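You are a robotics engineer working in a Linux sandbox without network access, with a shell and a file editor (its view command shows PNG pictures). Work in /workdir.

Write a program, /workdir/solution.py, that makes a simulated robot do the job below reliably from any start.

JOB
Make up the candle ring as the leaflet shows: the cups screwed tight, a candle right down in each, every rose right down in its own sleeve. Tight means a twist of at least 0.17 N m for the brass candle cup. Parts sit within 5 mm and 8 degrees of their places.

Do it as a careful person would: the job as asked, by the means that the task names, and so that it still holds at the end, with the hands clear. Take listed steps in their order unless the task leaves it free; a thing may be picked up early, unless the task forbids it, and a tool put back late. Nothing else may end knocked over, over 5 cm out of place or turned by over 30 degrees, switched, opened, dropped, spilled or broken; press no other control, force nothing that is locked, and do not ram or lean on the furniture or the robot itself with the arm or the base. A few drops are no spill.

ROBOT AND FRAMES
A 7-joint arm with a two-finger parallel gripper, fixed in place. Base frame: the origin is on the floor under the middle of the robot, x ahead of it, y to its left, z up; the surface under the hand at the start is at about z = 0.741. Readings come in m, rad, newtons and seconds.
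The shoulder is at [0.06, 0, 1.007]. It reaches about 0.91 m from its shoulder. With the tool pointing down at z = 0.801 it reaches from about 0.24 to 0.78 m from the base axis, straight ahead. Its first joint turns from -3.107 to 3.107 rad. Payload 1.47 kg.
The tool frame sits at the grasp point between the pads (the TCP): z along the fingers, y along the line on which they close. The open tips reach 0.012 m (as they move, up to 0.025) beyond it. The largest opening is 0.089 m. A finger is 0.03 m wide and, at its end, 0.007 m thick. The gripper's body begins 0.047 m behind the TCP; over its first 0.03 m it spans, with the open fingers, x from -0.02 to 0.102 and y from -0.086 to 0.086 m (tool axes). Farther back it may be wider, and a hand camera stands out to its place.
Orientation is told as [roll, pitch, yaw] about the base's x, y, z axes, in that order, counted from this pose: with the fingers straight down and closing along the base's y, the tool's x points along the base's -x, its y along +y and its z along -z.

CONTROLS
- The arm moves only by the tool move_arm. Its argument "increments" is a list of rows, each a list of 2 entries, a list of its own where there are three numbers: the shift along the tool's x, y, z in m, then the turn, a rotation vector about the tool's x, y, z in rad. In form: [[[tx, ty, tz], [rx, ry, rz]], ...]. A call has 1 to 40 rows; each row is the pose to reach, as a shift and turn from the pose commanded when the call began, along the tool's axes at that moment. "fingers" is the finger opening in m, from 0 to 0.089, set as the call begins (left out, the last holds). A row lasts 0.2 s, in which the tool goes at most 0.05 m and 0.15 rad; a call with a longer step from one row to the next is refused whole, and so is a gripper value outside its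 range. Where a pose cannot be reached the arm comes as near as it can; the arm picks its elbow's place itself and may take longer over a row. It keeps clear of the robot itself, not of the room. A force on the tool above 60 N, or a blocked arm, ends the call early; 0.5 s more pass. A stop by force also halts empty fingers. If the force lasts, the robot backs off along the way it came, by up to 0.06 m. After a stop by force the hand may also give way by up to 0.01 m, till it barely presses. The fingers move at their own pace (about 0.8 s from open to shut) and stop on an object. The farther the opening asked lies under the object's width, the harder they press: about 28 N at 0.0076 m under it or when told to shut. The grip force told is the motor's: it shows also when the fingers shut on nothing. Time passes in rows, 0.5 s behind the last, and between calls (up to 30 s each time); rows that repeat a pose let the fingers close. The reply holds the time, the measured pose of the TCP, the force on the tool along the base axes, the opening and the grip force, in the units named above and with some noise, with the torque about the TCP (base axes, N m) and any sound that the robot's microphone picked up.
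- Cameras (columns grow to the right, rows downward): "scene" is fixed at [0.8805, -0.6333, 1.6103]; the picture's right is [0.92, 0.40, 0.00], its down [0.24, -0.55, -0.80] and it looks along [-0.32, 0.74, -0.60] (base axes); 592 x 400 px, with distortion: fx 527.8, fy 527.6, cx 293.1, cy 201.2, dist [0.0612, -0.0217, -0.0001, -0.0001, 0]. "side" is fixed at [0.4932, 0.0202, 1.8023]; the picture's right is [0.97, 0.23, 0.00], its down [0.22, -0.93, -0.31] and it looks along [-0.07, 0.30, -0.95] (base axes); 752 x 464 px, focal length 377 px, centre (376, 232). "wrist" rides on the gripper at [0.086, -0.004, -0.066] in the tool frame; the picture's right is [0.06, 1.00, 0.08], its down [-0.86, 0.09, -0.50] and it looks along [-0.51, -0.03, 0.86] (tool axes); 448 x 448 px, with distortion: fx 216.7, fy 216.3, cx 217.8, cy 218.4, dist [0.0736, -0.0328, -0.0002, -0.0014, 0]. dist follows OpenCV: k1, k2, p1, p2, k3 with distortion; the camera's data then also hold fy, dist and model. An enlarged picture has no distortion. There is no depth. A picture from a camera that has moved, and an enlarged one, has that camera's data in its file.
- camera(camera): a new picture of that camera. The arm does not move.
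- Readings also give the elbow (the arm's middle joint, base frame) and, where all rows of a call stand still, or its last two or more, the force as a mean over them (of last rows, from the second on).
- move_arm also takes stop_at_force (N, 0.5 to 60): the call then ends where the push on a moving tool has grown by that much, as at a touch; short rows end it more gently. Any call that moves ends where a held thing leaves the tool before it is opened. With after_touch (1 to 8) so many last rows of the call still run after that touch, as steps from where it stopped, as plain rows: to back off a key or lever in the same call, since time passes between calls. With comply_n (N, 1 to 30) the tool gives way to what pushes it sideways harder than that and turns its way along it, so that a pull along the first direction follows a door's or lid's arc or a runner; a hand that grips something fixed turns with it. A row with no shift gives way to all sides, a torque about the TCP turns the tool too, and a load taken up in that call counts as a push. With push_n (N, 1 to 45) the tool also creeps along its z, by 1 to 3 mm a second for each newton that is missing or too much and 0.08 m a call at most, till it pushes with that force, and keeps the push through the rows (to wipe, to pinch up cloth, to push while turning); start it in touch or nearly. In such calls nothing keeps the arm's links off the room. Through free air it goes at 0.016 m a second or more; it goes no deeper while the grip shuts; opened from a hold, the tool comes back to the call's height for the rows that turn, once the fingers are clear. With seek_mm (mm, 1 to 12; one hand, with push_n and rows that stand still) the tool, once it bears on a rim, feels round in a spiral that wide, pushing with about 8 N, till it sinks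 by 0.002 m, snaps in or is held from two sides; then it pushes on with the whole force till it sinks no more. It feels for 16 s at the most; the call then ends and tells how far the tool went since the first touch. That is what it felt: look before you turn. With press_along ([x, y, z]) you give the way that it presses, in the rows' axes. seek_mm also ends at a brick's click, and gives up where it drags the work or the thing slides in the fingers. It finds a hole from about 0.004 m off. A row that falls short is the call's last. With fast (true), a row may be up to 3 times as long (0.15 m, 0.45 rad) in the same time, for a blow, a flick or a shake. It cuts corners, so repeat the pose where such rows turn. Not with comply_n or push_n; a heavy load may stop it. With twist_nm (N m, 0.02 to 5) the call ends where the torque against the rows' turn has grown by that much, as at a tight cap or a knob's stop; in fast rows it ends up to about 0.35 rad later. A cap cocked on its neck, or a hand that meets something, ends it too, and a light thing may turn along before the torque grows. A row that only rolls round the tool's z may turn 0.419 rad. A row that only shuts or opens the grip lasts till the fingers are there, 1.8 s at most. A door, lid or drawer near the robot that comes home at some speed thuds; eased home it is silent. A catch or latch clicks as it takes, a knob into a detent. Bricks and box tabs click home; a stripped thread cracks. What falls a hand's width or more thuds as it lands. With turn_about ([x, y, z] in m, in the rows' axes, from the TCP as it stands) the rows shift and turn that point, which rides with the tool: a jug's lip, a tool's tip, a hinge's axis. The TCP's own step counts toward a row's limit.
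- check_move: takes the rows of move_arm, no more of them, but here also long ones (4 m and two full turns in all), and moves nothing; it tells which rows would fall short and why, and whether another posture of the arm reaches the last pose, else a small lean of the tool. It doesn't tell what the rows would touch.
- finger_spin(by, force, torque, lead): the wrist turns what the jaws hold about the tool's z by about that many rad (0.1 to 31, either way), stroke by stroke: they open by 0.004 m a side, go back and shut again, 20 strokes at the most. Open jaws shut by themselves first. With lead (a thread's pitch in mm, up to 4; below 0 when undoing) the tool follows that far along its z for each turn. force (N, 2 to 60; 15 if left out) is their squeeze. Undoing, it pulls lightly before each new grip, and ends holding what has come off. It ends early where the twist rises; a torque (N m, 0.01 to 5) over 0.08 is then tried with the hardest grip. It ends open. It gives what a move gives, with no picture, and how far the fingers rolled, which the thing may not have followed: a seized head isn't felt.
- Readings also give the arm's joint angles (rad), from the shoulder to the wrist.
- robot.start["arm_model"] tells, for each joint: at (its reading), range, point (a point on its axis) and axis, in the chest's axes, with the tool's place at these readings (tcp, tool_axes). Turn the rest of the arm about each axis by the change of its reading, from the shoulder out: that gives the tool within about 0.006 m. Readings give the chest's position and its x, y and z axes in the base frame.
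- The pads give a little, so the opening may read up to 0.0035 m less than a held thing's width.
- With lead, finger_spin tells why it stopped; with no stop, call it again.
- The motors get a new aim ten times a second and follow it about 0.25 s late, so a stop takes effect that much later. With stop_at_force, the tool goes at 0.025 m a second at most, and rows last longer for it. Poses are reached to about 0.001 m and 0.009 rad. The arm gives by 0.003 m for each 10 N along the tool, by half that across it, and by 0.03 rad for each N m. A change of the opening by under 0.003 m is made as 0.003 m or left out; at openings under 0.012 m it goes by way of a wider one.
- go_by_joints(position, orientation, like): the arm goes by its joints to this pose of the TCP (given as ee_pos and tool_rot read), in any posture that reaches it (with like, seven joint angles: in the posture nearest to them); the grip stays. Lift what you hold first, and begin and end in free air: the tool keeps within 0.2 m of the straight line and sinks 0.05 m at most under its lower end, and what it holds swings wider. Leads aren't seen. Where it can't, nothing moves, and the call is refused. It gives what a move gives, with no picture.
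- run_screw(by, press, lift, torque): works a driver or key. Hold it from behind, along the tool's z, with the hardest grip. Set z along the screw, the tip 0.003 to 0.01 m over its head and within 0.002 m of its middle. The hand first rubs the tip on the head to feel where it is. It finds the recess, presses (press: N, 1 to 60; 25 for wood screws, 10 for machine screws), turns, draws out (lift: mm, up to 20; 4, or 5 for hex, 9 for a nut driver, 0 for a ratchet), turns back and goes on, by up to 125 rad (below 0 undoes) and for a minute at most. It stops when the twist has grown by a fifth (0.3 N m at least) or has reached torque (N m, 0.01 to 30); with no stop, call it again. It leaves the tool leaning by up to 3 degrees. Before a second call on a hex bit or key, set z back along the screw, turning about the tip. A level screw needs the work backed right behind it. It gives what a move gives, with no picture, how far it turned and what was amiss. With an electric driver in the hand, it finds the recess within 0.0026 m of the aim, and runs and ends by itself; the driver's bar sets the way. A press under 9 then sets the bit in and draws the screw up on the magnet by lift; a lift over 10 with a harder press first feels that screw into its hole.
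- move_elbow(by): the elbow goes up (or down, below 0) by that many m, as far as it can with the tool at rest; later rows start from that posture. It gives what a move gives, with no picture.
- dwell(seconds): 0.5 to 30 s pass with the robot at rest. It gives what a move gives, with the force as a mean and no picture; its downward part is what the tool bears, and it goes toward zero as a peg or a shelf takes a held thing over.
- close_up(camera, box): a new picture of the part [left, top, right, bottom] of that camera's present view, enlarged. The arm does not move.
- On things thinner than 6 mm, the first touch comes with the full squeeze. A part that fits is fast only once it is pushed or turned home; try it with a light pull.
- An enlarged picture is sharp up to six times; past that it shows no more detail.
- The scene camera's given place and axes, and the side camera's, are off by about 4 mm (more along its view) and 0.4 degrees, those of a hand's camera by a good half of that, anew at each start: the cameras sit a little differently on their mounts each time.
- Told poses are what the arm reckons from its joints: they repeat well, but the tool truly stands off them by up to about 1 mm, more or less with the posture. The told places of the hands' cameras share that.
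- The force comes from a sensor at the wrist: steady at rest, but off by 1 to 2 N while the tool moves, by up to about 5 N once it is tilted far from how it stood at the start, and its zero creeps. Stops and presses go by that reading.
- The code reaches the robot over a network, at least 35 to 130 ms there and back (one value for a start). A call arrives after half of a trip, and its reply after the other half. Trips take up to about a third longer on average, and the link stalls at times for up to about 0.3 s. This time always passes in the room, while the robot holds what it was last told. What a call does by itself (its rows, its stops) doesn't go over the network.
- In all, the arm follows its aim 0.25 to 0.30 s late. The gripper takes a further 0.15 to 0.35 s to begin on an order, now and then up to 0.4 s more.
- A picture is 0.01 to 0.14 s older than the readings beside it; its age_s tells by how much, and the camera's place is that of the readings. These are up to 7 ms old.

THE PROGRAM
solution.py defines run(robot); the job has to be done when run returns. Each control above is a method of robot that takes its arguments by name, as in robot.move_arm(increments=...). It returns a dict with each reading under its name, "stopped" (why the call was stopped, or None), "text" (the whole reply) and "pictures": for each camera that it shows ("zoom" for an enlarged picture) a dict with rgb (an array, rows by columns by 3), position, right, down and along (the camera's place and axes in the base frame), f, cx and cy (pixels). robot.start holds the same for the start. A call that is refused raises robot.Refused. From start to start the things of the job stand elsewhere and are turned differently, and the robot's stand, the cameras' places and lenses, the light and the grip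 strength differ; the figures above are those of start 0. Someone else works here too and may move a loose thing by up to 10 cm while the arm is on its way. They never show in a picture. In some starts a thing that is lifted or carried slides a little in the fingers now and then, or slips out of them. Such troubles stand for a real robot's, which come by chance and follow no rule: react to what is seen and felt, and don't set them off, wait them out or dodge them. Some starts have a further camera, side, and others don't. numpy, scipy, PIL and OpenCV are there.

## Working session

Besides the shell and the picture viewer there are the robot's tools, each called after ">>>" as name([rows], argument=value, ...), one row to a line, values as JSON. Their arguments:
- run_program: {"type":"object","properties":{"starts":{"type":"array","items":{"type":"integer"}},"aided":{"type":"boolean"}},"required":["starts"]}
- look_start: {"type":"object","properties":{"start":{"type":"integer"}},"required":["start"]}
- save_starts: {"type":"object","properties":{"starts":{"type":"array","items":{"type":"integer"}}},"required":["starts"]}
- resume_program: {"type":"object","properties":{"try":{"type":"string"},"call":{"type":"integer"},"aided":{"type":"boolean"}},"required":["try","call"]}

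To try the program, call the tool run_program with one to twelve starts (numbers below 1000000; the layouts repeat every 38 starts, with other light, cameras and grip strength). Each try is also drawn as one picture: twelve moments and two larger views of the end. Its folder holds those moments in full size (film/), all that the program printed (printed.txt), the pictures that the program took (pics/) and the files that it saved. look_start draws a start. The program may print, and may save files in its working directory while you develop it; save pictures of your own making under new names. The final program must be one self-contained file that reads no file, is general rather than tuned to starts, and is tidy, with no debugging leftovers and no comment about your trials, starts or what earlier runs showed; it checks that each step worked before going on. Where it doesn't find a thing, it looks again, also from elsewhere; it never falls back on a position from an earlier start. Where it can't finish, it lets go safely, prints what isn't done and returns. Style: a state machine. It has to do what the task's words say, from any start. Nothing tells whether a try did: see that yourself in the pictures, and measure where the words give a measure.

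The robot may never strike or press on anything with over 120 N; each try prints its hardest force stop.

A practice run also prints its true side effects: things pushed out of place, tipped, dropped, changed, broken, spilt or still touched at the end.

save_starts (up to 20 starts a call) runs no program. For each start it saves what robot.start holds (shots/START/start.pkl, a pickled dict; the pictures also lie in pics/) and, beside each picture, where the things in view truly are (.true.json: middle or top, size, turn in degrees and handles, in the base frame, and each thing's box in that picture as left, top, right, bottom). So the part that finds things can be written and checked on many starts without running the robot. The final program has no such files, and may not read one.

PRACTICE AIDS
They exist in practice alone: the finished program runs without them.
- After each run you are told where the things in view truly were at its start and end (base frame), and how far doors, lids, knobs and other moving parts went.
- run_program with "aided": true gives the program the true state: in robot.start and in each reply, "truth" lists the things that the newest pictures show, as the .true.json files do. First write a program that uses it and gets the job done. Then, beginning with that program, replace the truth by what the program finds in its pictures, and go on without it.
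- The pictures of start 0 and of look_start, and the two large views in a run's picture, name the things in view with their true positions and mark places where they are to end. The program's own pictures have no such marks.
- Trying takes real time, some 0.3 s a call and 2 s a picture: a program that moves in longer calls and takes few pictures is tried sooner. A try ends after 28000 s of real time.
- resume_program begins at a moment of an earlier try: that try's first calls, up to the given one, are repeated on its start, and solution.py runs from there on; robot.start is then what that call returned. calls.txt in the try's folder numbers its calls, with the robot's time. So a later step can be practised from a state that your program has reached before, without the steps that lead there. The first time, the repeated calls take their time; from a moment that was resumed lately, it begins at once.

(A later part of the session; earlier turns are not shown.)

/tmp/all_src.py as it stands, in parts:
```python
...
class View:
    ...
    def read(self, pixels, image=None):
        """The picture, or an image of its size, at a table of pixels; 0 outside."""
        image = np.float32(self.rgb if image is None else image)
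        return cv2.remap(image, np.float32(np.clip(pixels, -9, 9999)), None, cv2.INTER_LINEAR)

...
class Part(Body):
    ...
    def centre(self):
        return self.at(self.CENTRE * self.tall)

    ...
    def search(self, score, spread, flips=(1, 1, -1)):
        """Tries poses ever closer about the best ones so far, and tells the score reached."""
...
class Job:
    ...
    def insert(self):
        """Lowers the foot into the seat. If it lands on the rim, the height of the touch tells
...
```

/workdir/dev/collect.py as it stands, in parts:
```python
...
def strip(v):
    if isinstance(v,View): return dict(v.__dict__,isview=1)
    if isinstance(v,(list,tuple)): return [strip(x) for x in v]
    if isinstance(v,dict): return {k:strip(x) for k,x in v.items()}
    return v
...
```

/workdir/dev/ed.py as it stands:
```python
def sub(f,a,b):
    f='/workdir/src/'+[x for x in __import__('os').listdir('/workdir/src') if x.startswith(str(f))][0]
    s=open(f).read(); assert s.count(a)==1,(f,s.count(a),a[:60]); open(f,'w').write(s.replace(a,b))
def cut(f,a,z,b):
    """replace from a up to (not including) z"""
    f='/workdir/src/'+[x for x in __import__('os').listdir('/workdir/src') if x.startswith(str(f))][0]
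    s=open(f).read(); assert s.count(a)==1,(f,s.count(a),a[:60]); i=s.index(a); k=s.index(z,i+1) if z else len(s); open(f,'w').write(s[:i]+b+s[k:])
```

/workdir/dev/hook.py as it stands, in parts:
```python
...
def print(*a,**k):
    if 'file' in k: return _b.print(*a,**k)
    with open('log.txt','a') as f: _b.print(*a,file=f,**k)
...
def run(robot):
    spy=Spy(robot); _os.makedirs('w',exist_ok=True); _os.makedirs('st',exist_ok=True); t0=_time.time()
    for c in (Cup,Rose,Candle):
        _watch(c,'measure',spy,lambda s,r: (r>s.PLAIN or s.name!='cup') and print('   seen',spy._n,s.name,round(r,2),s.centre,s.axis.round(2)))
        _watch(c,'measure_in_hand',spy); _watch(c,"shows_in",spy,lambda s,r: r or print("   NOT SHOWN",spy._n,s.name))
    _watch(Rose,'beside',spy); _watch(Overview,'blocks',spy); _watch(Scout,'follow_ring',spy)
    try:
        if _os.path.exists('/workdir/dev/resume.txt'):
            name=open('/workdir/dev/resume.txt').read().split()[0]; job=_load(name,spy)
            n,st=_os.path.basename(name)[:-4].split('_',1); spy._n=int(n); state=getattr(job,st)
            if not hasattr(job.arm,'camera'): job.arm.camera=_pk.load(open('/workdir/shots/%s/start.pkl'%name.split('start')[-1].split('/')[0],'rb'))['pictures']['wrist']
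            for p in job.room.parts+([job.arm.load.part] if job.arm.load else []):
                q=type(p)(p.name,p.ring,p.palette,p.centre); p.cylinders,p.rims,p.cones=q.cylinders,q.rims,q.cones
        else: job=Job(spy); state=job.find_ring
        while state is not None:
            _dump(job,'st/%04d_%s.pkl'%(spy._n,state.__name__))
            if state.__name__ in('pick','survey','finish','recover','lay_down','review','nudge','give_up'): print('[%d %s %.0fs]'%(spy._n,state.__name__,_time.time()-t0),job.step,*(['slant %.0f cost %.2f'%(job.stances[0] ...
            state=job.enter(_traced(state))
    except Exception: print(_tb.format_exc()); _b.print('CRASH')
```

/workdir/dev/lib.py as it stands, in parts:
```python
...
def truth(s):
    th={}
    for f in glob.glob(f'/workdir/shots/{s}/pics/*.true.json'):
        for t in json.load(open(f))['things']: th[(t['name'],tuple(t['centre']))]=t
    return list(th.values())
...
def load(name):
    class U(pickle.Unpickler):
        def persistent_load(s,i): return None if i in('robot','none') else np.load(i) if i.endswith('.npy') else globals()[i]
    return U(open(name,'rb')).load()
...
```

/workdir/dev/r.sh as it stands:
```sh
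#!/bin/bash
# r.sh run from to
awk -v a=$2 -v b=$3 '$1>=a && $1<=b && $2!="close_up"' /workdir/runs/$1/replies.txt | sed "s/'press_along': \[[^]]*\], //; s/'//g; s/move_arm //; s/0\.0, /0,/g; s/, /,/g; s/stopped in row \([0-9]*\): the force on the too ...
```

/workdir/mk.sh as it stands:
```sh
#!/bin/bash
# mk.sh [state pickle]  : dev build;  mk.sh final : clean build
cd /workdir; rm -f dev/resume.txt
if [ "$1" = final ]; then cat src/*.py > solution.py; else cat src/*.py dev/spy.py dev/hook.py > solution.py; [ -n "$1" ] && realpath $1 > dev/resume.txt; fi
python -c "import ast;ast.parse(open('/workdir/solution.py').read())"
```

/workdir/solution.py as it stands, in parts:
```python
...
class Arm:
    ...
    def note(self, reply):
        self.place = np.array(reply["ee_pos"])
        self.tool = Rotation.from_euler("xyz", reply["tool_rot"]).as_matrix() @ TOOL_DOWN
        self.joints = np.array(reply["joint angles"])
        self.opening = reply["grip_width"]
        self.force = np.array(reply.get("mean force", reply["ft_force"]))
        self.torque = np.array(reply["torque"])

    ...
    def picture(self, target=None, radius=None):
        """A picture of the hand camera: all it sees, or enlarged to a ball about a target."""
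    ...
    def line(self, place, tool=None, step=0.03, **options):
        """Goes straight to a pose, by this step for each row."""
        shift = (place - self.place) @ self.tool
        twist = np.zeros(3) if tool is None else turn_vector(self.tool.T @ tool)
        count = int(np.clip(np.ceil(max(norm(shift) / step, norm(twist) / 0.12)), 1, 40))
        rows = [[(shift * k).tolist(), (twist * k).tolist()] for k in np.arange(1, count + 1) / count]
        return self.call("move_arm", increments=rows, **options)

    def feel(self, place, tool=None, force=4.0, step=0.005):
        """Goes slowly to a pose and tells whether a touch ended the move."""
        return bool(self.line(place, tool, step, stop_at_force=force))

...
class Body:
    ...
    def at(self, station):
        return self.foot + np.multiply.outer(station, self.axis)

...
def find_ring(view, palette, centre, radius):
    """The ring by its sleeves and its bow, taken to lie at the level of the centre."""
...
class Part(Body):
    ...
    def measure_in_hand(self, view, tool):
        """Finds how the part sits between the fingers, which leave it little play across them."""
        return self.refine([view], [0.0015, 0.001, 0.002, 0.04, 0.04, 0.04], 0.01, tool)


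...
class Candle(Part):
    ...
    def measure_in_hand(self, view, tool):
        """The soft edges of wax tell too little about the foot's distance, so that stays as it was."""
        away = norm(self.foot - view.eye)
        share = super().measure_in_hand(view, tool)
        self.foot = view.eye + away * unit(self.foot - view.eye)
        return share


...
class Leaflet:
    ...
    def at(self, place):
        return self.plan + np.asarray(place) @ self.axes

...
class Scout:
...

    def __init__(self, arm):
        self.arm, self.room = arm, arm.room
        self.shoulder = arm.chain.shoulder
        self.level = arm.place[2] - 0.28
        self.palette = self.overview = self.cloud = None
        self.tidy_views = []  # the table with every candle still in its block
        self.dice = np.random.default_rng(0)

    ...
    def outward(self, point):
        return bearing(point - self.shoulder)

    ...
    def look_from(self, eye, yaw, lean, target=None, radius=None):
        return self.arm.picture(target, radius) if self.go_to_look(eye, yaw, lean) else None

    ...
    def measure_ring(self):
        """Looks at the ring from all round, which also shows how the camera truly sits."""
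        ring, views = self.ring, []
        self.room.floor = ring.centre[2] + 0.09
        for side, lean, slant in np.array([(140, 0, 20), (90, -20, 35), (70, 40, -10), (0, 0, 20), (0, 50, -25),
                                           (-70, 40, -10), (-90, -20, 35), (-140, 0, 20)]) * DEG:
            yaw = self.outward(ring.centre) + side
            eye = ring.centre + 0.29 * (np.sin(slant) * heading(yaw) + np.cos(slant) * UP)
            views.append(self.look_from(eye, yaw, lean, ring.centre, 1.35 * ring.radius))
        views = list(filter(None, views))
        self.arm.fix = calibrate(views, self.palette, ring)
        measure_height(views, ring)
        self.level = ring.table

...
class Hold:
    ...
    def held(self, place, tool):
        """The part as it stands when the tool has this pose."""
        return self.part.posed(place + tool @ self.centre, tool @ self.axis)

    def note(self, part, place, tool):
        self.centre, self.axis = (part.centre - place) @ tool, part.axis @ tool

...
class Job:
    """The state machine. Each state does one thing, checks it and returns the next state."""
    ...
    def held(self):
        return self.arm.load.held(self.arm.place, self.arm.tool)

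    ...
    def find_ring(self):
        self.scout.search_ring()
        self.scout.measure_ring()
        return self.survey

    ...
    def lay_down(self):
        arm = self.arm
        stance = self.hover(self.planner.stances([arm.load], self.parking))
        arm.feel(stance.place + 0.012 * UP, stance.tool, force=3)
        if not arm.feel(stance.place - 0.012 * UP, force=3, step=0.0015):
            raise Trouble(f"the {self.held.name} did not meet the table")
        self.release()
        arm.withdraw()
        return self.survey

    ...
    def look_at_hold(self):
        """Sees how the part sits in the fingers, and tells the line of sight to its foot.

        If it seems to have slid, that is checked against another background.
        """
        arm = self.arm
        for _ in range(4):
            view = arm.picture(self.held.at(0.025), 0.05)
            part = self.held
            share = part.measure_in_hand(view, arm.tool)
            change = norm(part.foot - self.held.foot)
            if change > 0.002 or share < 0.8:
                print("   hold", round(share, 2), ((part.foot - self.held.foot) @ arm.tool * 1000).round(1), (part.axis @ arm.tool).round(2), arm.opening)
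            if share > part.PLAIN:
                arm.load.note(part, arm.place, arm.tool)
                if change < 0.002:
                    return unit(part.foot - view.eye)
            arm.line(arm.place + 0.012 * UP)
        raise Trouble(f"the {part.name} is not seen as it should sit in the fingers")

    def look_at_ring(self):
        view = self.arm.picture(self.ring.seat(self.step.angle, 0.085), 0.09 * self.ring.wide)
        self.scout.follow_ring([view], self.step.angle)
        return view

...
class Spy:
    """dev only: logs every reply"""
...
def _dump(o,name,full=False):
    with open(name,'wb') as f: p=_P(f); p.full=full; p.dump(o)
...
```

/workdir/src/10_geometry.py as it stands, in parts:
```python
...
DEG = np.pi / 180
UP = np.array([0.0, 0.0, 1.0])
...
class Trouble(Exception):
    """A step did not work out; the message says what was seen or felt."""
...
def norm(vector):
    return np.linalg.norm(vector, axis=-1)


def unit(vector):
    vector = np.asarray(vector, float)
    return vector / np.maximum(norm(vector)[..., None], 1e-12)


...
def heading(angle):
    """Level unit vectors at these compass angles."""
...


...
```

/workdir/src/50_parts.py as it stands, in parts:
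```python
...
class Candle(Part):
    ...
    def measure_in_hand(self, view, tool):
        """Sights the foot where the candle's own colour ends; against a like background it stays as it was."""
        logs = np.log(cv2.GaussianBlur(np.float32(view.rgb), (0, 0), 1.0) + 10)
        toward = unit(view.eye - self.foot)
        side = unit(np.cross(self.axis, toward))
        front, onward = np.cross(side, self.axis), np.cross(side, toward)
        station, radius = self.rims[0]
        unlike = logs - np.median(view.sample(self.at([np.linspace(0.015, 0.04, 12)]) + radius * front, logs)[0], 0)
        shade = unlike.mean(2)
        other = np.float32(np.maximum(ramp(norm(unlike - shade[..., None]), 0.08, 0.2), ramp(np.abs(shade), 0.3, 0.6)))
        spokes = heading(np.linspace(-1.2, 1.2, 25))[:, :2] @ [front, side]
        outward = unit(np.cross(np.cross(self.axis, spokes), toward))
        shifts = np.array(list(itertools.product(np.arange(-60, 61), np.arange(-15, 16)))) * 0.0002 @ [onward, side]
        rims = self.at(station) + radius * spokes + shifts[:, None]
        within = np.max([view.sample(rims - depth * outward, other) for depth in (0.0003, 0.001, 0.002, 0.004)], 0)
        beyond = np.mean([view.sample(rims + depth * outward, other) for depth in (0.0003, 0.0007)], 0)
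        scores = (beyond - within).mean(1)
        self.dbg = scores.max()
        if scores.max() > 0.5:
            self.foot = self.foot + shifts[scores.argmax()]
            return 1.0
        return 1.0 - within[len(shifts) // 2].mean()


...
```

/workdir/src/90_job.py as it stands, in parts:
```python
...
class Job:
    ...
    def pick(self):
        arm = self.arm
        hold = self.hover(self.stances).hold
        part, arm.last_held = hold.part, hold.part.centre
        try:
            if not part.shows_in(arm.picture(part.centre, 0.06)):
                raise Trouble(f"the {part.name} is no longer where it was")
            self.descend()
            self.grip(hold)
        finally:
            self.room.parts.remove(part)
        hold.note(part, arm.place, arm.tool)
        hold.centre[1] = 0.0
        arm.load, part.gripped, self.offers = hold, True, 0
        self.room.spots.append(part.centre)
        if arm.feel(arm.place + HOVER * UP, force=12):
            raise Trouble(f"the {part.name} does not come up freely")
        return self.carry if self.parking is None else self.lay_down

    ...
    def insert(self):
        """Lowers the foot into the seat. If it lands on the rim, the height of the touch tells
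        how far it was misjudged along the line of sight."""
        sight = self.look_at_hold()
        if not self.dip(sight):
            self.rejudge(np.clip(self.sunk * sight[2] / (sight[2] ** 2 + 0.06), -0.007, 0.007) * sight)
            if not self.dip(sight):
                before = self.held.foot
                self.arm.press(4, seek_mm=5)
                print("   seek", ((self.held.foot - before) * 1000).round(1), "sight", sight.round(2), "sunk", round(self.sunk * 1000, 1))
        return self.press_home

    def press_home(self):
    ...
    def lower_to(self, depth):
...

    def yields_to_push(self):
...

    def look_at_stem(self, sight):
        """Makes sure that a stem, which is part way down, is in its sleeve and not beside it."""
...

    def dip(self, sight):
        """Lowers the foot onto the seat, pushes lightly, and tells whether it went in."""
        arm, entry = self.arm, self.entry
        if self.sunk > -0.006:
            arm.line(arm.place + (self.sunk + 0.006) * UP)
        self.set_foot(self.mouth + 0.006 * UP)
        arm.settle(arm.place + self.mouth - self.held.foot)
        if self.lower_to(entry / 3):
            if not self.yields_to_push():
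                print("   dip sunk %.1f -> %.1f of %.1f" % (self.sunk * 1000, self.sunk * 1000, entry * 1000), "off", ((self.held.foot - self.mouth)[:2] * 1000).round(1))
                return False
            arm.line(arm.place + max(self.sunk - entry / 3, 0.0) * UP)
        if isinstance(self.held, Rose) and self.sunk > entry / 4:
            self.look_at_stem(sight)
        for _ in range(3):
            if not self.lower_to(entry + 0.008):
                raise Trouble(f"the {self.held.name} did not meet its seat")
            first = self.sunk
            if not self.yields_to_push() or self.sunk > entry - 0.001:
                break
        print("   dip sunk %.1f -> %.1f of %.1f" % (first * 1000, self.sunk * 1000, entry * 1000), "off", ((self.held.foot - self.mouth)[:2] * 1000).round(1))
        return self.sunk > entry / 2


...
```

View /workdir/v/m.png

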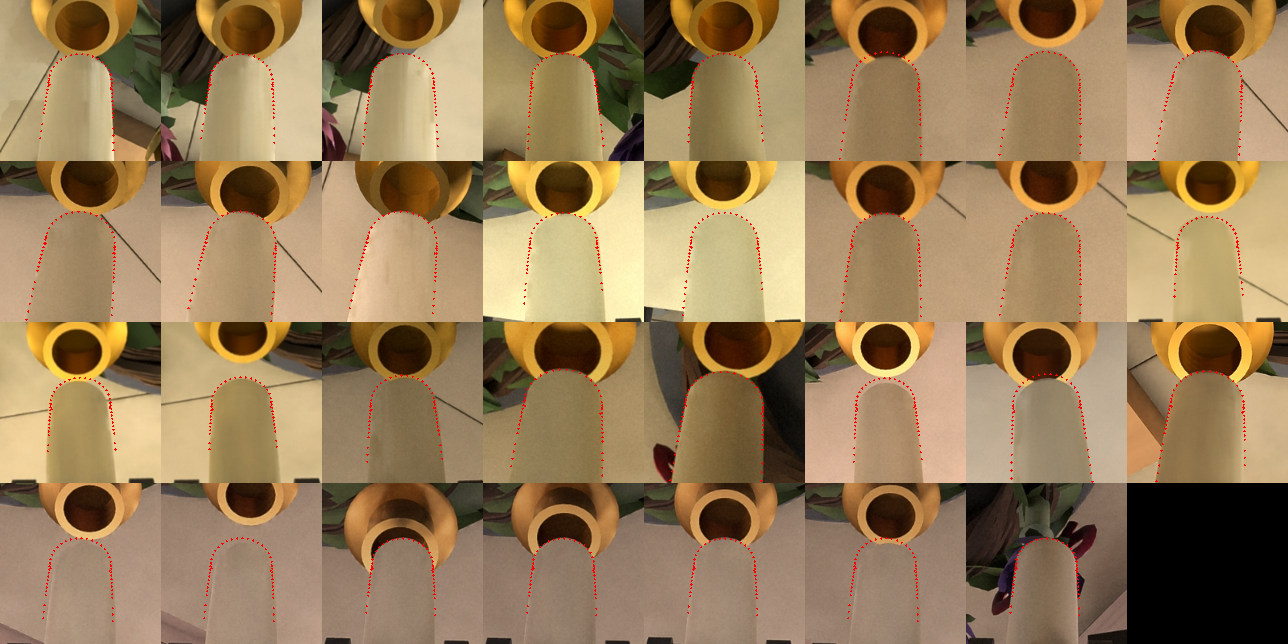

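```bash
cd /workdir && python - <<'E'
import glob,re
for f in sorted(glob.glob('runs/0[12]*/log.txt')):
    last=''
    for l in open(f):
        if ' pick ' in l: last=l.split(' at ')[0]
        m=re.search(r'hold ([\d.]+) \[(.*?)\]',l)
        if m and max(abs(float(x)) for x in m[2].split())>2.8 and 'start13' not in f: print(f[5:16],last,re.sub(' +',' ',l.strip()))
E
dev/r.sh 027_start11 626 690 200 | grep -v go_by | head -60
```

```text
017_start1/ [301 pick 520s] the yellow rose hold 1.0 [ 1.6 0.4 -3.1] [-0.531 -0.009 -0.847]
018_start1/ [342 pick 614s] the pink rose hold 1.0 [ 3.5 -0.2 0.8] [-0.522 0.01 -0.853] 0.0444
018_start1/ [498 pick 847s] the candle hold 0.87 [ 3.2 -0.9 7.8] [-0.031 0.011 -0.999] 0.0221
018_start1/ [498 pick 847s] the candle hold 0.98 [-3.2 0.5 -7.2] [ 0.014 0.003 -1. ] 0.0221
023_start8/ [1113 pick 1739s] the candle hold 0.96 [-2.1 0.1 3.7] [-0.6 0. -0.8] 0.0176
025_start3/ [166 pick 226s] the cup hold 0.98 [ 0.6 -0.4 3.5] [-0. -0. -1.] 0.0259
025_start6/ [593 pick 1026s] the candle hold 0.94 [4.9 0.5 3.9] [-0.04 -0.02 -1. ] 0.0195
025_start6/ [593 pick 1026s] the candle hold 0.96 [-5.5 -0.3 -2.9] [ 0.02 -0.01 -1. ] 0.0195
026_start4/ [787 pick 1197s] the candle hold 1.0 [-3.2 0.8 2.7] [ 0.02 -0.01 -1. ] 0.0195
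026_start7/ [679 pick 1097s] the candle hold 0.89 [-2.9 -0.8 2.6] [ 0.03 0.01 -1. ] 0.0167
026_start8/ [427 pick 671s] the pink rose hold 0.96 [-3.9 0.1 -0.2] [-0.47 -0.01 -0.88] 0.038
026_start8/ [493 pick 758s] the purple rose hold 1.0 [-0.5 -2.9 -0.2] [-0.17 0.04 -0.99] 0.0384
026_start8/ [522 pick 795s] the yellow rose hold 1.0 [-3.3 0.1 -0.7] [-0.48 -0.01 -0.88] 0.0368
026_start8/ [548 pick 832s] the yellow rose hold 0.96 [-3.4 -0.4 -0.6] [-0.48 0.01 -0.88] 0.0376
027_start11 [625 pick 982s] the purple rose hold 0.82 [ 0. -5.8 -0.2] [-0.65 0.08 -0.76] 0.038
027_start11 [625 pick 982s] the purple rose hold 0.77 [-0.3 8.3 -0.3] [-0.64 -0.09 -0.76] 0.038
626 {fingers: 0.0481,rows: (1,[[0,0,0],[0,0,0]])} 1098.7 [0.4389,0.3793,0.8403] [0.059,-0.925,-0.82] [1.6,0.7,0.4] [-0.03,0.18,-0.21] 0.0484 0.1
632 {stop_at_force: 4.0,rows: (13,[[-0.0399,-0.0155,0.0422],[0.0017,-0.0005,0.0045]])} 1108.3 [0.4138,0.565,0.7064] [0.351,0.731,-0.588] [-0.2,2.2,-0.8] [-0.17,0.02,0.07] 0.0484 0.2
633 {rows: (1,[[-0.0003,-0.0001,-0.0003],[0,0,0.0]])} 1109.1 [0.4136,0.5648,0.7061] [0.351,0.731,-0.588] [-0.2,2.3,-0.7] [-0.19,0.01,0.08] 0.0484 0.1
634 {rows: (1,[[-0.0004,0.0001,-0.0003],[0,0,0.0]])} 1110.0 [0.4148,0.5644,0.7063] [0.351,0.731,-0.588] [-0.1,2.4,-0.6] [-0.2,0.02,0.09] 0.0484 0.0
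635 {rows: (1,[[0.0003,-0.0003,0.0001],[0,0,0.0]])} 1110.9 [0.4145,0.5646,0.7063] [0.351,0.731,-0.588] [-0.1,2.3,-0.5] [-0.21,0.01,0.08] 0.0484 0.1
636 {fingers: 0,rows: (1,[[0,0,0],[0,0,0]])} 1112.4 [0.414,0.5639,0.7067] [0.351,0.735,-0.592] [-0.2,2.6,-0.4] [-0.19,0.01,0.08] 0.038 28.4
637 {stop_at_force: 12,rows: (12,[[0.0402,0.0153,-0.0418],[0,0,0.0]])} 1115.4 [0.4143,0.5644,0.766] [0.351,0.735,-0.592] [-0.2,2.3,-0.7] [-0.19,0.01,0.06] 0.038 28.1
643 {rows: (1,[[-0.0077,0,-0.0092],[0,0,0.0]])} 1123.7 [0.4225,0.2064,0.8557] [0.004,-0.7,-2.094] [-0.1,0.1,-0.5] [-0.04,0.02,0.01] 0.038 28.6
645 {rows: (1,[[-0.0077,0,-0.0092],[0,0,0.0]])} 1125.1 [0.423,0.207,0.8678] [0.004,-0.7,-2.094] [0.0,0.2,-0.4] [-0.05,0.02,-0.01] 0.038 27.8
647 {stop_at_force: 6,rows: (3,[[0.0075,0.0059,0.0097],[-0.0211,-0.0057,0.0177]])} 1126.7 [0.4277,0.2035,0.8553] [0.04,-0.705,-2.121] [-0.1,0.3,-0.3] [-0.06,0.0,0.01] 0.038 27.9
650 {rows: (4,[[0.0058,-0.0452,0.0075],[0,0,0.0]])} 1129.3 [0.4273,0.203,0.855] [0.04,-0.703,-2.121] [-0.1,0.4,-0.3] [-0.07,-0.01,0.01] 0.038 27.7
652 {stop_at_force: 6,rows: (6,[[0.0226,-0.0014,0.0194],[0.0007,-0.0014,-0.0006]])} 1132.4 [0.4294,0.2077,0.8261] [0.04,-0.705,-2.12] [0.0,0.2,-0.3] [-0.04,0.01,-0.01] 0.038 28.0
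654 {stop_at_force: 6,rows: (2,[[0.0061,0.001,0.0078],[-0.0057,0.0042,0.005]])} 1133.8 [0.4303,0.2059,0.8163] [0.052,-0.703,-2.128] [0.0,0.3,-0.1] [-0.03,0.01,-0.01] 0.038 28.2
655 {rows: (1,[[0.0005,-0.0004,-0.0004],[0,0,0.0]])} 1134.6 [0.4307,0.207,0.8166] [0.051,-0.703,-2.128] [0.1,0.1,-0.3] [-0.04,0.03,-0.02] 0.038 27.5
656 {stop_at_force: 3,rows: (10,[[0.0097,-0.0006,0.0114],[0,0,0.0]])} 1136.6 [0.4307,0.2074,0.8104] [0.051,-0.703,-2.128] [0.0,0.1,0.1] [-0.02,0.0,-0.01] 0.038 28.1 TOUCH
657 {push_n: 4,rows: (6,[[0,0,0],[0,0,0]])} 1138.5 [0.4308,0.2073,0.8104] [0.051,-0.703,-2.128] [-0.5,0.8,4.4] [-0.07,0.07,-0.02] 0.038 27.8
658 {rows: (1,[[-0.0039,0.0002,-0.0045],[0,0,0.0]])} 1139.3 [0.4302,0.2069,0.8148] [0.051,-0.703,-2.128] [-0.1,0.4,-0.4] [-0.08,0.01,0.0] 0.038 27.8
659 {stop_at_force: 6,rows: (1,[[-0.0009,0.0002,-0.0013],[0.0004,0.0023,-0.0002]])} 1140.2 [0.4302,0.2072,0.8166] [0.051,-0.703,-2.128] [0.2,-0.1,-0.2] [-0.01,0.03,-0.04] 0.038 28.1
660 {stop_at_force: 3,rows: (10,[[0.0096,-0.0006,0.0113],[0,0,0.0]])} 1142.2 [0.4306,0.2076,0.8104] [0.051,-0.703,-2.128] [0.1,-0.1,0.3] [-0.06,0.04,-0.03] 0.038 27.6 TOUCH
661 {push_n: 4,rows: (6,[[0,0,0],[0,0,0]])} 1144.0 [0.4307,0.2074,0.8104] [0.049,-0.7,-2.126] [-0.7,-0.3,2.6] [-0.14,0.08,-0.01] 0.038 27.7
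662 {push_n: 4,seek_mm: 5,rows: (6,[[0,0,0],[0,0,0]])} 1154.4 [0.4359,0.2105,0.7759] [0.061,-0.618,-2.134] [0.0,0.1,0.5] [-0.07,0.02,-0.02] 0.038 28.0 the tool went since the first touch: [0.0052,0.00
663 {stop_at_force: 8,rows: (4,[[-0.0174,0.0015,-0.0244],[0,0,0.0]])} 1156.3 [0.4357,0.2103,0.8054] [0.061,-0.616,-2.134] [0.0,0.2,-0.4] [-0.06,0.02,-0.01] 0.038 27.9
664 {stop_at_force: 8,rows: (4,[[-0.0173,0.0015,-0.0244],[0,0,0.0]])} 1158.2 [0.436,0.2115,0.8353] [0.061,-0.616,-2.134] [0.1,0.2,-0.3] [-0.05,0.02,-0.02] 0.038 28.0
665 {stop_at_force: 8,rows: (4,[[-0.0173,0.0015,-0.0244],[0,0,0.0]])} 1160.0 [0.4357,0.2108,0.8652] [0.061,-0.616,-2.134] [0.1,0.2,-0.4] [-0.05,0.03,-0.03] 0.038 27.7
668 {rows: (1,[[-0.0077,0.0005,-0.0091],[0,0,0.0]])} 1163.1 [0.4267,0.1812,0.8561] [0.054,-0.702,2.587] [-0.7,1.7,-1.1] [-0.17,0.0,0.1] 0.038 27.4
670 {stop_at_force: 6,rows: (1,[[0.0017,-0.0016,0.0011],[0.0772,0.0056,-0.0649]])} 1164.2 [0.4284,0.182,0.8556] [-0.084,-0.695,2.668] [-0.8,1.8,-0.8] [-0.18,-0.02,0.09] 0.038 28.4
673 {rows: (4,[[0.006,0.045,0.0078],[0,0,0.0]])} 1166.9 [0.4282,0.1825,0.8564] [-0.082,-0.695,2.667] [-0.5,2.0,-0.9] [-0.19,0.01,0.11] 0.038 28.4
675 {stop_at_force: 6,rows: (7,[[0.0222,0.0044,0.0228],[-0.0011,0.0009,0.0009]])} 1169.6 [0.4295,0.1791,0.8235] [-0.08,-0.696,2.667] [-0.4,1.9,-0.7] [-0.2,0.0,0.1] 0.038 28.2
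677 {stop_at_force: 6,rows: (2,[[0.0054,-0.0006,0.0068],[-0.0074,0.0083,0.0055]])} 1170.9 [0.4298,0.1803,0.8157] [-0.071,-0.686,2.66] [-0.5,1.8,-0.7] [-0.2,-0.01,0.09] 0.038 27.9
678 {stop_at_force: 3,rows: (11,[[0.0098,0.0008,0.0119],[0,0,0.0]])} 1173.0 [0.4299,0.1801,0.8103] [-0.071,-0.686,2.66] [-0.8,1.6,-0.1] [-0.19,0.0,0.1] 0.038 28.5 TOUCH
679 {push_n: 4,rows: (6,[[0,0,0],[0,0,0]])} 1174.8 [0.4302,0.1801,0.8102] [-0.072,-0.688,2.662] [-1.8,1.1,4.1] [-0.17,0.11,0.11] 0.038 27.4
680 {rows: (1,[[-0.0036,-0.0003,-0.0043],[0,0,0.0]])} 1175.7 [0.4287,0.1807,0.8145] [-0.071,-0.684,2.66] [-0.4,1.9,-1.0] [-0.18,0.03,0.1] 0.038 27.5
681 {stop_at_force: 6,rows: (1,[[0.0019,-0.0002,-0.0033],[-0.002,-0.0037,0.0019]])} 1176.5 [0.4328,0.1782,0.8153] [-0.071,-0.684,2.66] [-0.6,1.7,-0.9] [-0.16,0.0,0.08] 0.038 28.2
682 {rows: (1,[[-0.0008,-0,0.0007],[0,0,0.0]])} 1177.4 [0.432,0.1799,0.8154] [-0.071,-0.686,2.66] [-0.6,1.7,-0.8] [-0.17,0.0,0.08] 0.038 28.2
683 {rows: (1,[[-0,0.0007,-0.0],[0,0,0.0]])} 1178.3 [0.4315,0.1786,0.8153] [-0.071,-0.686,2.66] [-0.4,1.8,-1.0] [-0.18,0.02,0.1] 0.038 28.0
684 {stop_at_force: 3,rows: (10,[[0.0089,0.0008,0.0108],[0,0,0.0]])} 1180.2 [0.4317,0.1786,0.8102] [-0.071,-0.686,2.66] [-0.6,1.8,-0.3] [-0.18,0.02,0.1] 0.038 27.6 TOUCH
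685 {push_n: 4,rows: (6,[[0,0,0],[0,0,0]])} 1182.0 [0.4317,0.1786,0.8101] [-0.074,-0.686,2.662] [-0.6,0.9,4.1] [-0.18,0.06,0.11] 0.038 27.5
686 {push_n: 4,seek_mm: 5,rows: (6,[[0,0,0],[0,0,0]])} 1190.0 [0.434,0.1763,0.7833] [-0.085,-0.651,2.662] [0.0,0.8,-0.5] [-0.25,-0.02,0.11] 0.038 27.8 the tool went since the first touch: [0.0021,-0.0
687 {fingers: 0.0591,rows: (1,[[0,0,0],[0,0,0]])} 1191.3 [0.4341,0.1765,0.7833] [-0.085,-0.651,2.664] [-0.4,1.8,-0.6] [-0.2,0.0,0.09] 0.0588 0.0 heard: thud
688 {rows: (6,[[-0.0364,-0.0041,-0.0476],[0,0,0.0]])} 1193.2 [0.4339,0.1768,0.8436] [-0.085,-0.651,2.664] [-0.6,1.8,-0.7] [-0.19,0.0,0.08] 0.0588 0.1
690 {fingers: 0.089,rows: (1,[[0,0,0],[0,0,0]])} 1195.4 [0.4343,0.1768,0.8435] [-0.085,-0.651,2.664] [-0.5,1.7,-0.7] [-0.18,0.01,0.08] 0.0889 0.0
```

```bash
cd /workdir && sed -n 175,260p src/40_ring.py; cat > /tmp/v7.py <<'E'
import sys; sys.path.insert(0,'/workdir/dev')
from lib import *
import re
for run in sorted(glob.glob('runs/02[67]*')):
    j=load(sorted(glob.glob(run+'/st/*survey*'))[0]); r=j.room.ring
    L=open(run+'/truth.txt').read().split('\n')
    g=lambda n:[(np.array(m[1].split(),float),np.array(eval(m[2]))) for l in L if (m:=re.match(r'\d+ '+n+r' \[(.*?)\] (\[.*?\])',l))]
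    c,s=g('vine candle ring')[0]; 
    print(run[5:],'xy',((r.centre-c)[:2]*1000).round(1),'table',round((r.table-(c[2]-s[2]/2))*1000,1),'top',round((r.centre[2]-(c[2]+s[2]/2))*1000,1),'tall',round(r.tall,3),round(s[2]/0.072,3),'wide',round(r.wide,3),round(s[0]/0.2638,3),'fix',(j.arm.fix*1000).round(1))
E
python /tmp/v7.py
```

```text
    step = max(0.00015, span / 40)
    hole, flange = 0.0031 * wide / step, 0.0085 * wide / step
    grid = lattice(point, span + 0.011 * wide, step)
    rgb = view.sample(grid)
    light = np.log(rgb[..., 1] + 10)
    score = (band_mean(light, hole, 1.7 * hole) - band_mean(light, 0, hole)).clip(max=0.3)
    score += band_mean(rgb[..., 1], hole, flange) / 60
    spot = grid[np.unravel_index(np.argmax(score * (norm(grid - point) < span)), score.shape)]
    mouth = lambda shift: Body(spot + [*shift, 0], UP, [], np.outer([hole, flange], [0, step]))
    shift, share = fit_edges([view], mouth, np.full(2, 0.002), 0.001)
    spot = spot + [*shift, 0]
    rings = spot + np.multiply.outer([0.0012, 0.0054], wide * heading(round_about(16)))
    inner, outer = view.sample(rings)
    pale = np.percentile(outer[:, 1], 10) > max(1.2 * inner[:, 1].mean(), 0.7 * outer[:, 1].max())
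    greenish = palette.tints(outer.mean(0))[0] < -0.05
    return spot if share > 0.5 and pale and greenish and view.shows(rings).all() else None


def calibrate(views, palette, ring):
    """Fits the ring and the hand camera's mount to the sleeves in the views."""
    fix = np.zeros(6)
    for span in (0.012, 0.003):
        sightings = []
        for view, angle in itertools.product(views, Ring.SLEEVES):
            spot = spot_sleeve(view, palette, ring.seat(angle), ring.wide, span)
            if spot is not None:
                sightings.append((view, angle, view.project(spot)))
        if len(sightings) < 20:
            raise Trouble("too few of the ring's sleeves were seen")

        def residuals(numbers):
            ring.centre, (ring.radius, ring.bow) = numbers[6:9].copy(), numbers[9:]
            for view in views:
                view.correct(numbers[:6])
            misses = np.ravel([(view.project(ring.seat(angle)) - pixel) / view.focal / 0.001
                               for view, angle, pixel in sightings])
            return np.concatenate([np.arcsinh(misses), numbers[:3] / 0.003, numbers[3:6] / 0.005])

        numbers = least_squares(residuals, np.concatenate([fix, ring.centre, [ring.radius, ring.bow]])).x
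        fix, misses = numbers[:6], residuals(numbers)
    if np.median(np.abs(misses)) > 1.6:
        raise Trouble("the pictures of the ring do not agree")
    return fix


def measure_height(views, ring):
    """Finds how tall the kit is from the drop between the sleeves and the plate's rim."""
    sizes, scores = np.arange(0.72, 1.4, 0.01), []
    for ring.tall in sizes:
        rims = [Sighting(view, ring.plate()) for view in views]
        slopes = [edge_slopes(rim.view, rim.image, rim.pixels[None], rim.normals, 1.5) for rim in rims]
        scores.append(np.tanh(np.hstack(slopes)).mean())
    ring.tall = sizes[ndimage.gaussian_filter1d(scores, 1.0).argmax()]
026_start2 xy [0.4 0.4] table 0.3 top -0.3 tall 0.95 0.958 wide 1.051 1.05 fix [ 0.9  1.1  0.5 -2.8  2.1  4. ]
026_start4 xy [ 1.8 -0. ] table 1.3 top 0.3 tall 1.18 1.194 wide 1.053 1.061 fix [-0.8 -2.8 -0.5 -2.6 -2.3 -1. ]
026_start7 xy [1.2 0.4] table 0.9 top 0.6 tall 0.87 0.875 wide 0.94 0.944 fix [ 1.1 -1.4  0.8 -0.5 -1.7  4. ]
026_start8 xy [ 2.1 -0.3] table 1.6 top 0.5 tall 0.97 0.986 wide 0.997 1.016 fix [ 3.3 -1.   8.4  1.2  1.8  0.8]
027_start1 xy [0.8 0.1] table -1.2 top -0.8 tall 1.02 1.014 wide 1.217 1.205 fix [ 1.9  0.4 -5.7 -2.4  0.3  2.5]
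027_start10 xy [ 1.6 -1.2] table 1.6 top 1.3 tall 0.94 0.944 wide 0.92 0.929 fix [ 0.4 -3.1 -0.6  0.6  3.2  3.4]
027_start11 xy [2.4 0.8] table -2.7 top -1.5 tall 1.1 1.083 wide 1.051 1.031 fix [ 1.  -0.4 -1.  -1.   3.  -1.6]
027_start12 xy [0.2 0.4] table 1.8 top 1.2 tall 1.02 1.028 wide 1.142 1.145 fix [ 0.4 -1.4 -1.  -5.6 -2.4 -1.1]
027_start13 xy [1.2 0.5] table 1.0 top 0.8 tall 0.9 0.903 wide 0.957 0.963 fix [-1.8 -1.1 -0.2 -1.  -1.7 -9.2]
027_start9 xy [-1.2 -0.3] table 1.0 top 0.8 tall 0.97 0.972 wide 1.057 1.058 fix [-0.9 -1.8  0.7 -0.5  2.  -1.8]
```

```bash
cd /workdir && python - <<'E'
import sys; sys.path.insert(0,'dev')
from ed import *
sub('50','''        self.dbg = scores.max()
''','')
cut('70','''        """Looks at the ring from all round''','''        views = list(filter(None, views))
        self.arm.fix''','''        """Looks at the ring from all round, near and far, which also shows how the camera truly sits."""
        ring, views = self.ring, []
        self.room.floor = ring.centre[2] + 0.09
        for away, *angles in self.RING_LOOKS:
            side, lean, slant = np.array(angles) * DEG
            yaw = self.outward(ring.centre) + side
            eye = ring.centre + away * (np.sin(slant) * heading(yaw) + np.cos(slant) * UP)
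            views.append(self.look_from(eye, yaw, lean, ring.centre, 1.35 * ring.radius))
''')
sub('70','''    def __init__(self, arm):
        self.arm, self.room = arm, arm.room
        self.shoulder''','''    # rows of distance, side, lean of the hand and slant of the line of sight
    RING_LOOKS = [(0.22, 140, 0, 20), (0.4, 110, 0, 15), (0.27, 90, -20, 35), (0.22, 70, 40, -10),
                  (0.42, 40, 40, -15), (0.21, 0, 0, 20), (0.29, 0, 50, -25), (0.42, -40, 40, -15),
                  (0.22, -70, 40, -10), (0.27, -90, -20, 35), (0.4, -110, 0, 15), (0.22, -140, 0, 20)]

    def __init__(self, arm):
        self.arm, self.room = arm, arm.room
        self.shoulder''')
sub('40','numbers[:3] / 0.003, numbers','numbers[:3] / [0.003, 0.003, 0.007], numbers')
cut('90','''        If it seems to have slid''','''    def look_at_ring''','''        That it has slid is only believed once it shows against a second background.
        """
        arm, shifts = self.arm, [np.zeros(3)]
        for _ in range(4):
            view = arm.picture(self.held.at(0.025), 0.05)
            part = self.held
            share = part.measure_in_hand(view, arm.tool)
            if norm(part.foot - self.held.foot) > 0.002 or share < 0.8:
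                print("   hold", round(share, 2), ((part.foot - self.held.foot) @ arm.tool * 1000).round(1), (part.axis @ arm.tool).round(2), arm.opening)
            if share > part.PLAIN:
                shift = part.foot - self.held.foot
                if norm(shifts - shift).min() < 0.002:
                    arm.load.note(part, arm.place, arm.tool)
                    return unit(part.foot - view.eye)
                shifts.append(shift)
            arm.line(arm.place + 0.012 * UP)
        raise Trouble(f"the {part.name} is not seen as it should sit in the fingers")

''')
sub('90','''        if not arm.feel(stance.place - 0.012 * UP, force=3, step=0.0015):''','''        if not arm.feel(stance.place - 0.04 * UP, force=3, step=0.0015):''')
E
grep -n -A8 "def correct" src/10_geometry.py
./mk.sh; cat >> solution.py <<'E'
def run(robot):
    spy=Spy(robot); job=Job(spy); _os.makedirs('st',exist_ok=True)
    global calibrate
    c=calibrate
    def cal(*a): _dump(a,'cal.pkl'); return c(*a)
    calibrate=cal
    job.find_ring(); _dump(job,'st/0_survey.pkl')
E
```

```text
157:    def correct(self, fix):
158-        self.eye = self.told_eye + self.told_axes @ fix[:3]
159-        self.axes = self.told_axes @ turn(fix[3:])
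160-
161-    def depth(self, points):
162-        return (points - self.eye) @ self.axes[:, 2]
163-
164-    def project(self, points):
165-        local = (points - self.eye) @ self.axes
```

>>> run_program(starts=[11,8,1,10], aided=true)

```text
start 11: the program ran to its end; ended at 41 s after 35 calls; force stops 0; side effects: none; picture: runs/028_start11/film.png
truly, at the start (base frame, m): vine candle ring middle [0.482, 0.27, 0.705], turned -62.0 degrees; cream taper candle middle [0.695, 0.121, 0.74], turned 26.0 degrees; cream taper candle middle [0.723, 0.054, 0.74], turned 128.0 degrees; cream taper candle middle [0.752, -0.013, 0.74], turned -133.0 degrees; pink rose pick middle [0.287, 0.677, 0.685], turned 127.0 degrees; yellow rose pick middle [0.117, 0.481, 0.685], turned -119.0 degrees; purple rose pick middle [0.433, 0.457, 0.685], turned -21.0 degrees; purple rose pick middle [0.397, 0.589, 0.685], turned 45.0 degrees; yellow rose pick middle [0.241, 0.319, 0.685], turned -51.0 degrees; pink rose pick middle [0.195, 0.426, 0.685], turned -80.0 degrees; brass candle cup middle [0.535, 0.07, 0.686], turned 72.0 degrees; brass candle cup middle [0.501, -0.036, 0.686], turned -65.0 degrees; brass candle cup middle [0.572, -0.045, 0.686], turned 46.0 degrees; candle block middle [0.723, 0.054, 0.682], turned -67.0 degrees; word block middle [0.918, -0.016, 0.733], turned 69.0 degrees
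truly, at the end (base frame, m): vine candle ring middle [0.482, 0.27, 0.705], turned -62.0 degrees; cream taper candle middle [0.695, 0.121, 0.74], turned 26.0 degrees; cream taper candle middle [0.723, 0.054, 0.74], turned 128.0 degrees; cream taper candle middle [0.752, -0.013, 0.74], turned -133.0 degrees; pink rose pick middle [0.287, 0.677, 0.685], turned 127.0 degrees; yellow rose pick middle [0.117, 0.481, 0.685], turned -119.0 degrees; purple rose pick middle [0.433, 0.457, 0.685], turned -21.0 degrees; purple rose pick middle [0.397, 0.589, 0.685], turned 45.0 degrees; yellow rose pick middle [0.241, 0.319, 0.685], turned -51.0 degrees; pink rose pick middle [0.195, 0.426, 0.685], turned -80.0 degrees; brass candle cup middle [0.535, 0.07, 0.686], turned 72.0 degrees; brass candle cup middle [0.501, -0.036, 0.686], turned -65.0 degrees; brass candle cup middle [0.572, -0.045, 0.686], turned 46.0 degrees; candle ring leaflet middle [0.65, 0.535, 0.796], turned -47.0 degrees; rose pick block middle [0.275, 0.49, 0.681], turned -40.0 degrees; candle block middle [0.723, 0.054, 0.682], turned -67.0 degrees

start 8: the program ran to its end; ended at 32 s after 30 calls; force stops 0; side effects: none; picture: runs/028_start8/film.png
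truly, at the start (base frame, m): vine candle ring middle [0.57, 0.074, 0.771], turned -73.0 degrees; cream taper candle middle [0.668, -0.111, 0.803], turned 55.0 degrees; cream taper candle middle [0.677, -0.182, 0.803], turned -159.0 degrees; cream taper candle middle [0.686, -0.253, 0.803], turned 157.0 degrees; pink rose pick middle [0.678, 0.327, 0.768], turned -63.0 degrees; purple rose pick middle [0.531, 0.43, 0.768], turned 134.0 degrees; yellow rose pick middle [0.519, 0.236, 0.768], turned -6.0 degrees; yellow rose pick middle [0.352, 0.14, 0.768], turned -74.0 degrees; purple rose pick middle [0.37, 0.356, 0.768], turned 63.0 degrees; pink rose pick middle [0.502, 0.543, 0.768], turned 72.0 degrees; brass candle cup middle [0.517, -0.141, 0.754], turned -78.0 degrees; brass candle cup middle [0.542, -0.233, 0.754], turned 9.0 degrees; brass candle cup middle [0.483, -0.331, 0.754], turned -139.0 degrees; rose pick block middle [0.481, 0.351, 0.749], turned -65.0 degrees
truly, at the end (base frame, m): vine candle ring middle [0.57, 0.074, 0.771], turned -73.0 degrees; cream taper candle middle [0.668, -0.111, 0.803], turned 55.0 degrees; cream taper candle middle [0.677, -0.182, 0.803], turned -159.0 degrees; cream taper candle middle [0.686, -0.253, 0.803], turned 157.0 degrees; pink rose pick middle [0.678, 0.327, 0.768], turned -63.0 degrees; purple rose pick middle [0.531, 0.43, 0.768], turned 134.0 degrees; yellow rose pick middle [0.519, 0.236, 0.768], turned -6.0 degrees; yellow rose pick middle [0.352, 0.14, 0.768], turned -74.0 degrees; purple rose pick middle [0.37, 0.356, 0.768], turned 63.0 degrees; pink rose pick middle [0.502, 0.543, 0.768], turned 72.0 degrees; brass candle cup middle [0.517, -0.141, 0.754], turned -78.0 degrees; brass candle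 cup middle [0.542, -0.233, 0.754], turned 9.0 degrees; brass candle cup middle [0.483, -0.331, 0.754], turned -139.0 degrees; candle ring leaflet middle [0.839, 0.081, 0.859], turned -78.0 degrees; candle block middle [0.677, -0.182, 0.75], turned -83.0 degrees; rose pick block middle [0.481, 0.351, 0.749], turned -65.0 degrees

start 1: the program ran to its end; ended at 35 s after 31 calls; force stops 0; side effects: none; picture: runs/028_start1/film.png
truly, at the start (base frame, m): vine candle ring middle [0.474, 0.271, 0.837], turned -49.0 degrees; cream taper candle middle [0.684, 0.181, 0.87], turned 0.0 degrees; cream taper candle middle [0.721, 0.104, 0.87], turned 41.0 degrees; cream taper candle middle [0.757, 0.027, 0.87], turned -130.0 degrees; pink rose pick middle [0.046, 0.453, 0.834], turned 139.0 degrees; yellow rose pick middle [0.164, 0.366, 0.834], turned -12.0 degrees; purple rose pick middle [0.322, 0.632, 0.834], turned -162.0 degrees; purple rose pick middle [0.106, 0.544, 0.834], turned 147.0 degrees; yellow rose pick middle [0.206, 0.262, 0.834], turned -139.0 degrees; pink rose pick middle [0.276, 0.524, 0.834], turned -48.0 degrees; brass candle cup middle [0.444, 0.031, 0.819], turned -83.0 degrees; brass candle cup middle [0.55, 0.005, 0.819], turned 127.0 degrees; brass candle cup middle [0.653, -0.093, 0.819], turned 66.0 degrees
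truly, at the end (base frame, m):

start 10: the program ran to its end; ended at 42 s after 35 calls; force stops 0; side effects: none; picture: runs/028_start10/film.png
truly, at the start (base frame, m): vine candle ring middle [0.419, -0.119, 0.718], turned -108.0 degrees; cream taper candle middle [0.428, -0.312, 0.748], turned 133.0 degrees; cream taper candle middle [0.433, -0.377, 0.748], turned -89.0 degrees; cream taper candle middle [0.438, -0.443, 0.748], turned 72.0 degrees; pink rose pick middle [0.327, 0.311, 0.701], turned -1.0 degrees; yellow rose pick middle [0.298, 0.148, 0.701], turned 35.0 degrees; purple rose pick middle [0.501, 0.108, 0.701], turned 89.0 degrees; purple rose pick middle [0.24, -0.071, 0.701], turned 168.0 degrees; yellow rose pick middle [0.246, 0.073, 0.701], turned -83.0 degrees; pink rose pick middle [0.515, 0.233, 0.701], turned -170.0 degrees; brass candle cup middle [0.273, -0.294, 0.701], turned 12.0 degrees; brass candle cup middle [0.329, -0.296, 0.701], turned -138.0 degrees; brass candle cup middle [0.35, -0.392, 0.701], turned -20.0 degrees; candle ring leaflet middle [0.675, -0.163, 0.821], turned -87.0 degrees; rose pick block middle [0.383, 0.141, 0.697], turned -94.0 degrees; candle block middle [0.433, -0.377, 0.698], turned -86.0 degrees
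truly, at the end (base frame, m): vine candle ring middle [0.419, -0.119, 0.718], turned -108.0 degrees; cream taper candle middle [0.428, -0.312, 0.748], turned 133.0 degrees; cream taper candle middle [0.433, -0.377, 0.748], turned -89.0 degrees; cream taper candle middle [0.438, -0.443, 0.748], turned 72.0 degrees; pink rose pick middle [0.327, 0.311, 0.701], turned -1.0 degrees; yellow rose pick middle [0.298, 0.148, 0.701], turned 35.0 degrees; purple rose pick middle [0.501, 0.108, 0.701], turned 89.0 degrees; purple rose pick middle [0.24, -0.071, 0.701], turned 168.0 degrees; yellow rose pick middle [0.246, 0.073, 0.701], turned -83.0 degrees; pink rose pick middle [0.515, 0.233, 0.701], turned -170.0 degrees; brass candle cup middle [0.273, -0.294, 0.701], turned 12.0 degrees; brass candle cup middle [0.329, -0.296, 0.701], turned -138.0 degrees; brass candle cup middle [0.35, -0.392, 0.701], turned -20.0 degrees; candle ring leaflet middle [0.675, -0.163, 0.821], turned -87.0 degrees; rose pick block middle [0.383, 0.141, 0.697], turned -94.0 degrees; candle block middle [0.433, -0.377, 0.698], turned -86.0 degrees
```

```bash
cd /workdir && sed -i 's/02\[67\]/028/' /tmp/v7.py && python /tmp/v7.py
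```

```text
028_start1 xy [0.7 0. ] table 0.1 top -0.2 tall 1.01 1.014 wide 1.205 1.205 fix [ 2.2  0.5 -3.5 -1.3 -0.2  1.7]
028_start10 xy [ 1.6 -1.1] table 0.1 top 0.5 tall 0.95 0.944 wide 0.932 0.929 fix [ 0.9 -2.5 -3.5  0.9  1.7  4.5]
028_start11 xy [2.3 0.8] table 0.2 top -0.0 tall 1.08 1.083 wide 1.033 1.031 fix [ 1.1 -0.8  2.8 -1.7  2.2 -1. ]
028_start8 xy [ 2.  -0.2] table -1.0 top -0.8 tall 0.99 0.986 wide 1.019 1.016 fix [3.2 0.2 2.9 2.7 0.9 3.6]
```

```bash
cd /workdir && python - <<'E'
import sys; sys.path.insert(0,'dev')
from ed import *
sub('90','''"sunk", round(self.sunk * 1000, 1))
        return self.press_home''','''"sunk", round(self.sunk * 1000, 1))
                self.sink(sight)
        return self.press_home''')
cut('90','''        if self.lower_to(entry / 3):
            if not''','''        for _ in range(3):
            if not self.lower_to''','''        if self.lower_to(self.entry / 3) and not self.yields_to_push():
            print("   dip sunk %.1f -> %.1f of %.1f" % (self.sunk * 1000, self.sunk * 1000, self.entry * 1000), "off", ((self.held.foot - self.mouth)[:2] * 1000).round(1))
            return False
        self.sink(sight)
        return self.sunk > self.entry / 2

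    def sink(self, sight):
        """Lowers a foot that is past the rim as far as it goes under a light push."""
        arm, entry = self.arm, self.entry
        if self.sunk > entry / 3 + 0.001:
            arm.line(arm.place + (self.sunk - entry / 3) * UP)
        if isinstance(self.held, Rose) and self.sunk > entry / 4:
            self.look_at_stem(sight)
''')
sub('90','''.round(1))
        return self.sunk > entry / 2
''','''.round(1))
''')
sub('90','''        arm, entry = self.arm, self.entry
        if self.sunk > -0.006:''','''        arm = self.arm
        if self.sunk > -0.006:''')
E
sed -i "s|^            _dump(job,'st/%04d|            if state.__name__ in('pick','survey','recover','nudge','reach_cup','review'): _dump(job,'st/%04d|" dev/hook.py; rm -rf runs/02[67]*/st runs/01*/w; df -h . | tail -1; tail -42 src/90_job.py; ./mk.sh
```

```text
/dev/vda        252G   23G   59G  28% /
        self.arm.press(4)
        return self.sunk > before + 0.001

    def look_at_stem(self, sight):
        """Makes sure that a stem, which is part way down, is in its sleeve and not beside it."""
        side = self.held.beside(self.arm.picture(self.mouth, 0.025), self.mouth)
        if side:
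            self.arm.line(self.arm.place + 0.03 * UP, step=0.01)
            self.rejudge(side * 0.008 * sight / norm(sight[:2]))
            raise Trouble(f"the {self.held.name} passed beside its sleeve")

    def dip(self, sight):
        """Lowers the foot onto the seat, pushes lightly, and tells whether it went in."""
        arm = self.arm
        if self.sunk > -0.006:
            arm.line(arm.place + (self.sunk + 0.006) * UP)
        self.set_foot(self.mouth + 0.006 * UP)
        arm.settle(arm.place + self.mouth - self.held.foot)
        if self.lower_to(self.entry / 3) and not self.yields_to_push():
            print("   dip sunk %.1f -> %.1f of %.1f" % (self.sunk * 1000, self.sunk * 1000, self.entry * 1000), "off", ((self.held.foot - self.mouth)[:2] * 1000).round(1))
            return False
        self.sink(sight)
        return self.sunk > self.entry / 2

    def sink(self, sight):
        """Lowers a foot that is past the rim as far as it goes under a light push."""
        arm, entry = self.arm, self.entry
        if self.sunk > entry / 3 + 0.001:
            arm.line(arm.place + (self.sunk - entry / 3) * UP)
        if isinstance(self.held, Rose) and self.sunk > entry / 4:
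            self.look_at_stem(sight)
        for _ in range(3):
            if not self.lower_to(entry + 0.008):
                raise Trouble(f"the {self.held.name} did not meet its seat")
            first = self.sunk
            if not self.yields_to_push() or self.sunk > entry - 0.001:
                break
        print("   dip sunk %.1f -> %.1f of %.1f" % (first * 1000, self.sunk * 1000, entry * 1000), "off", ((self.held.foot - self.mouth)[:2] * 1000).round(1))


def run(robot):
    Job(robot).run()
```

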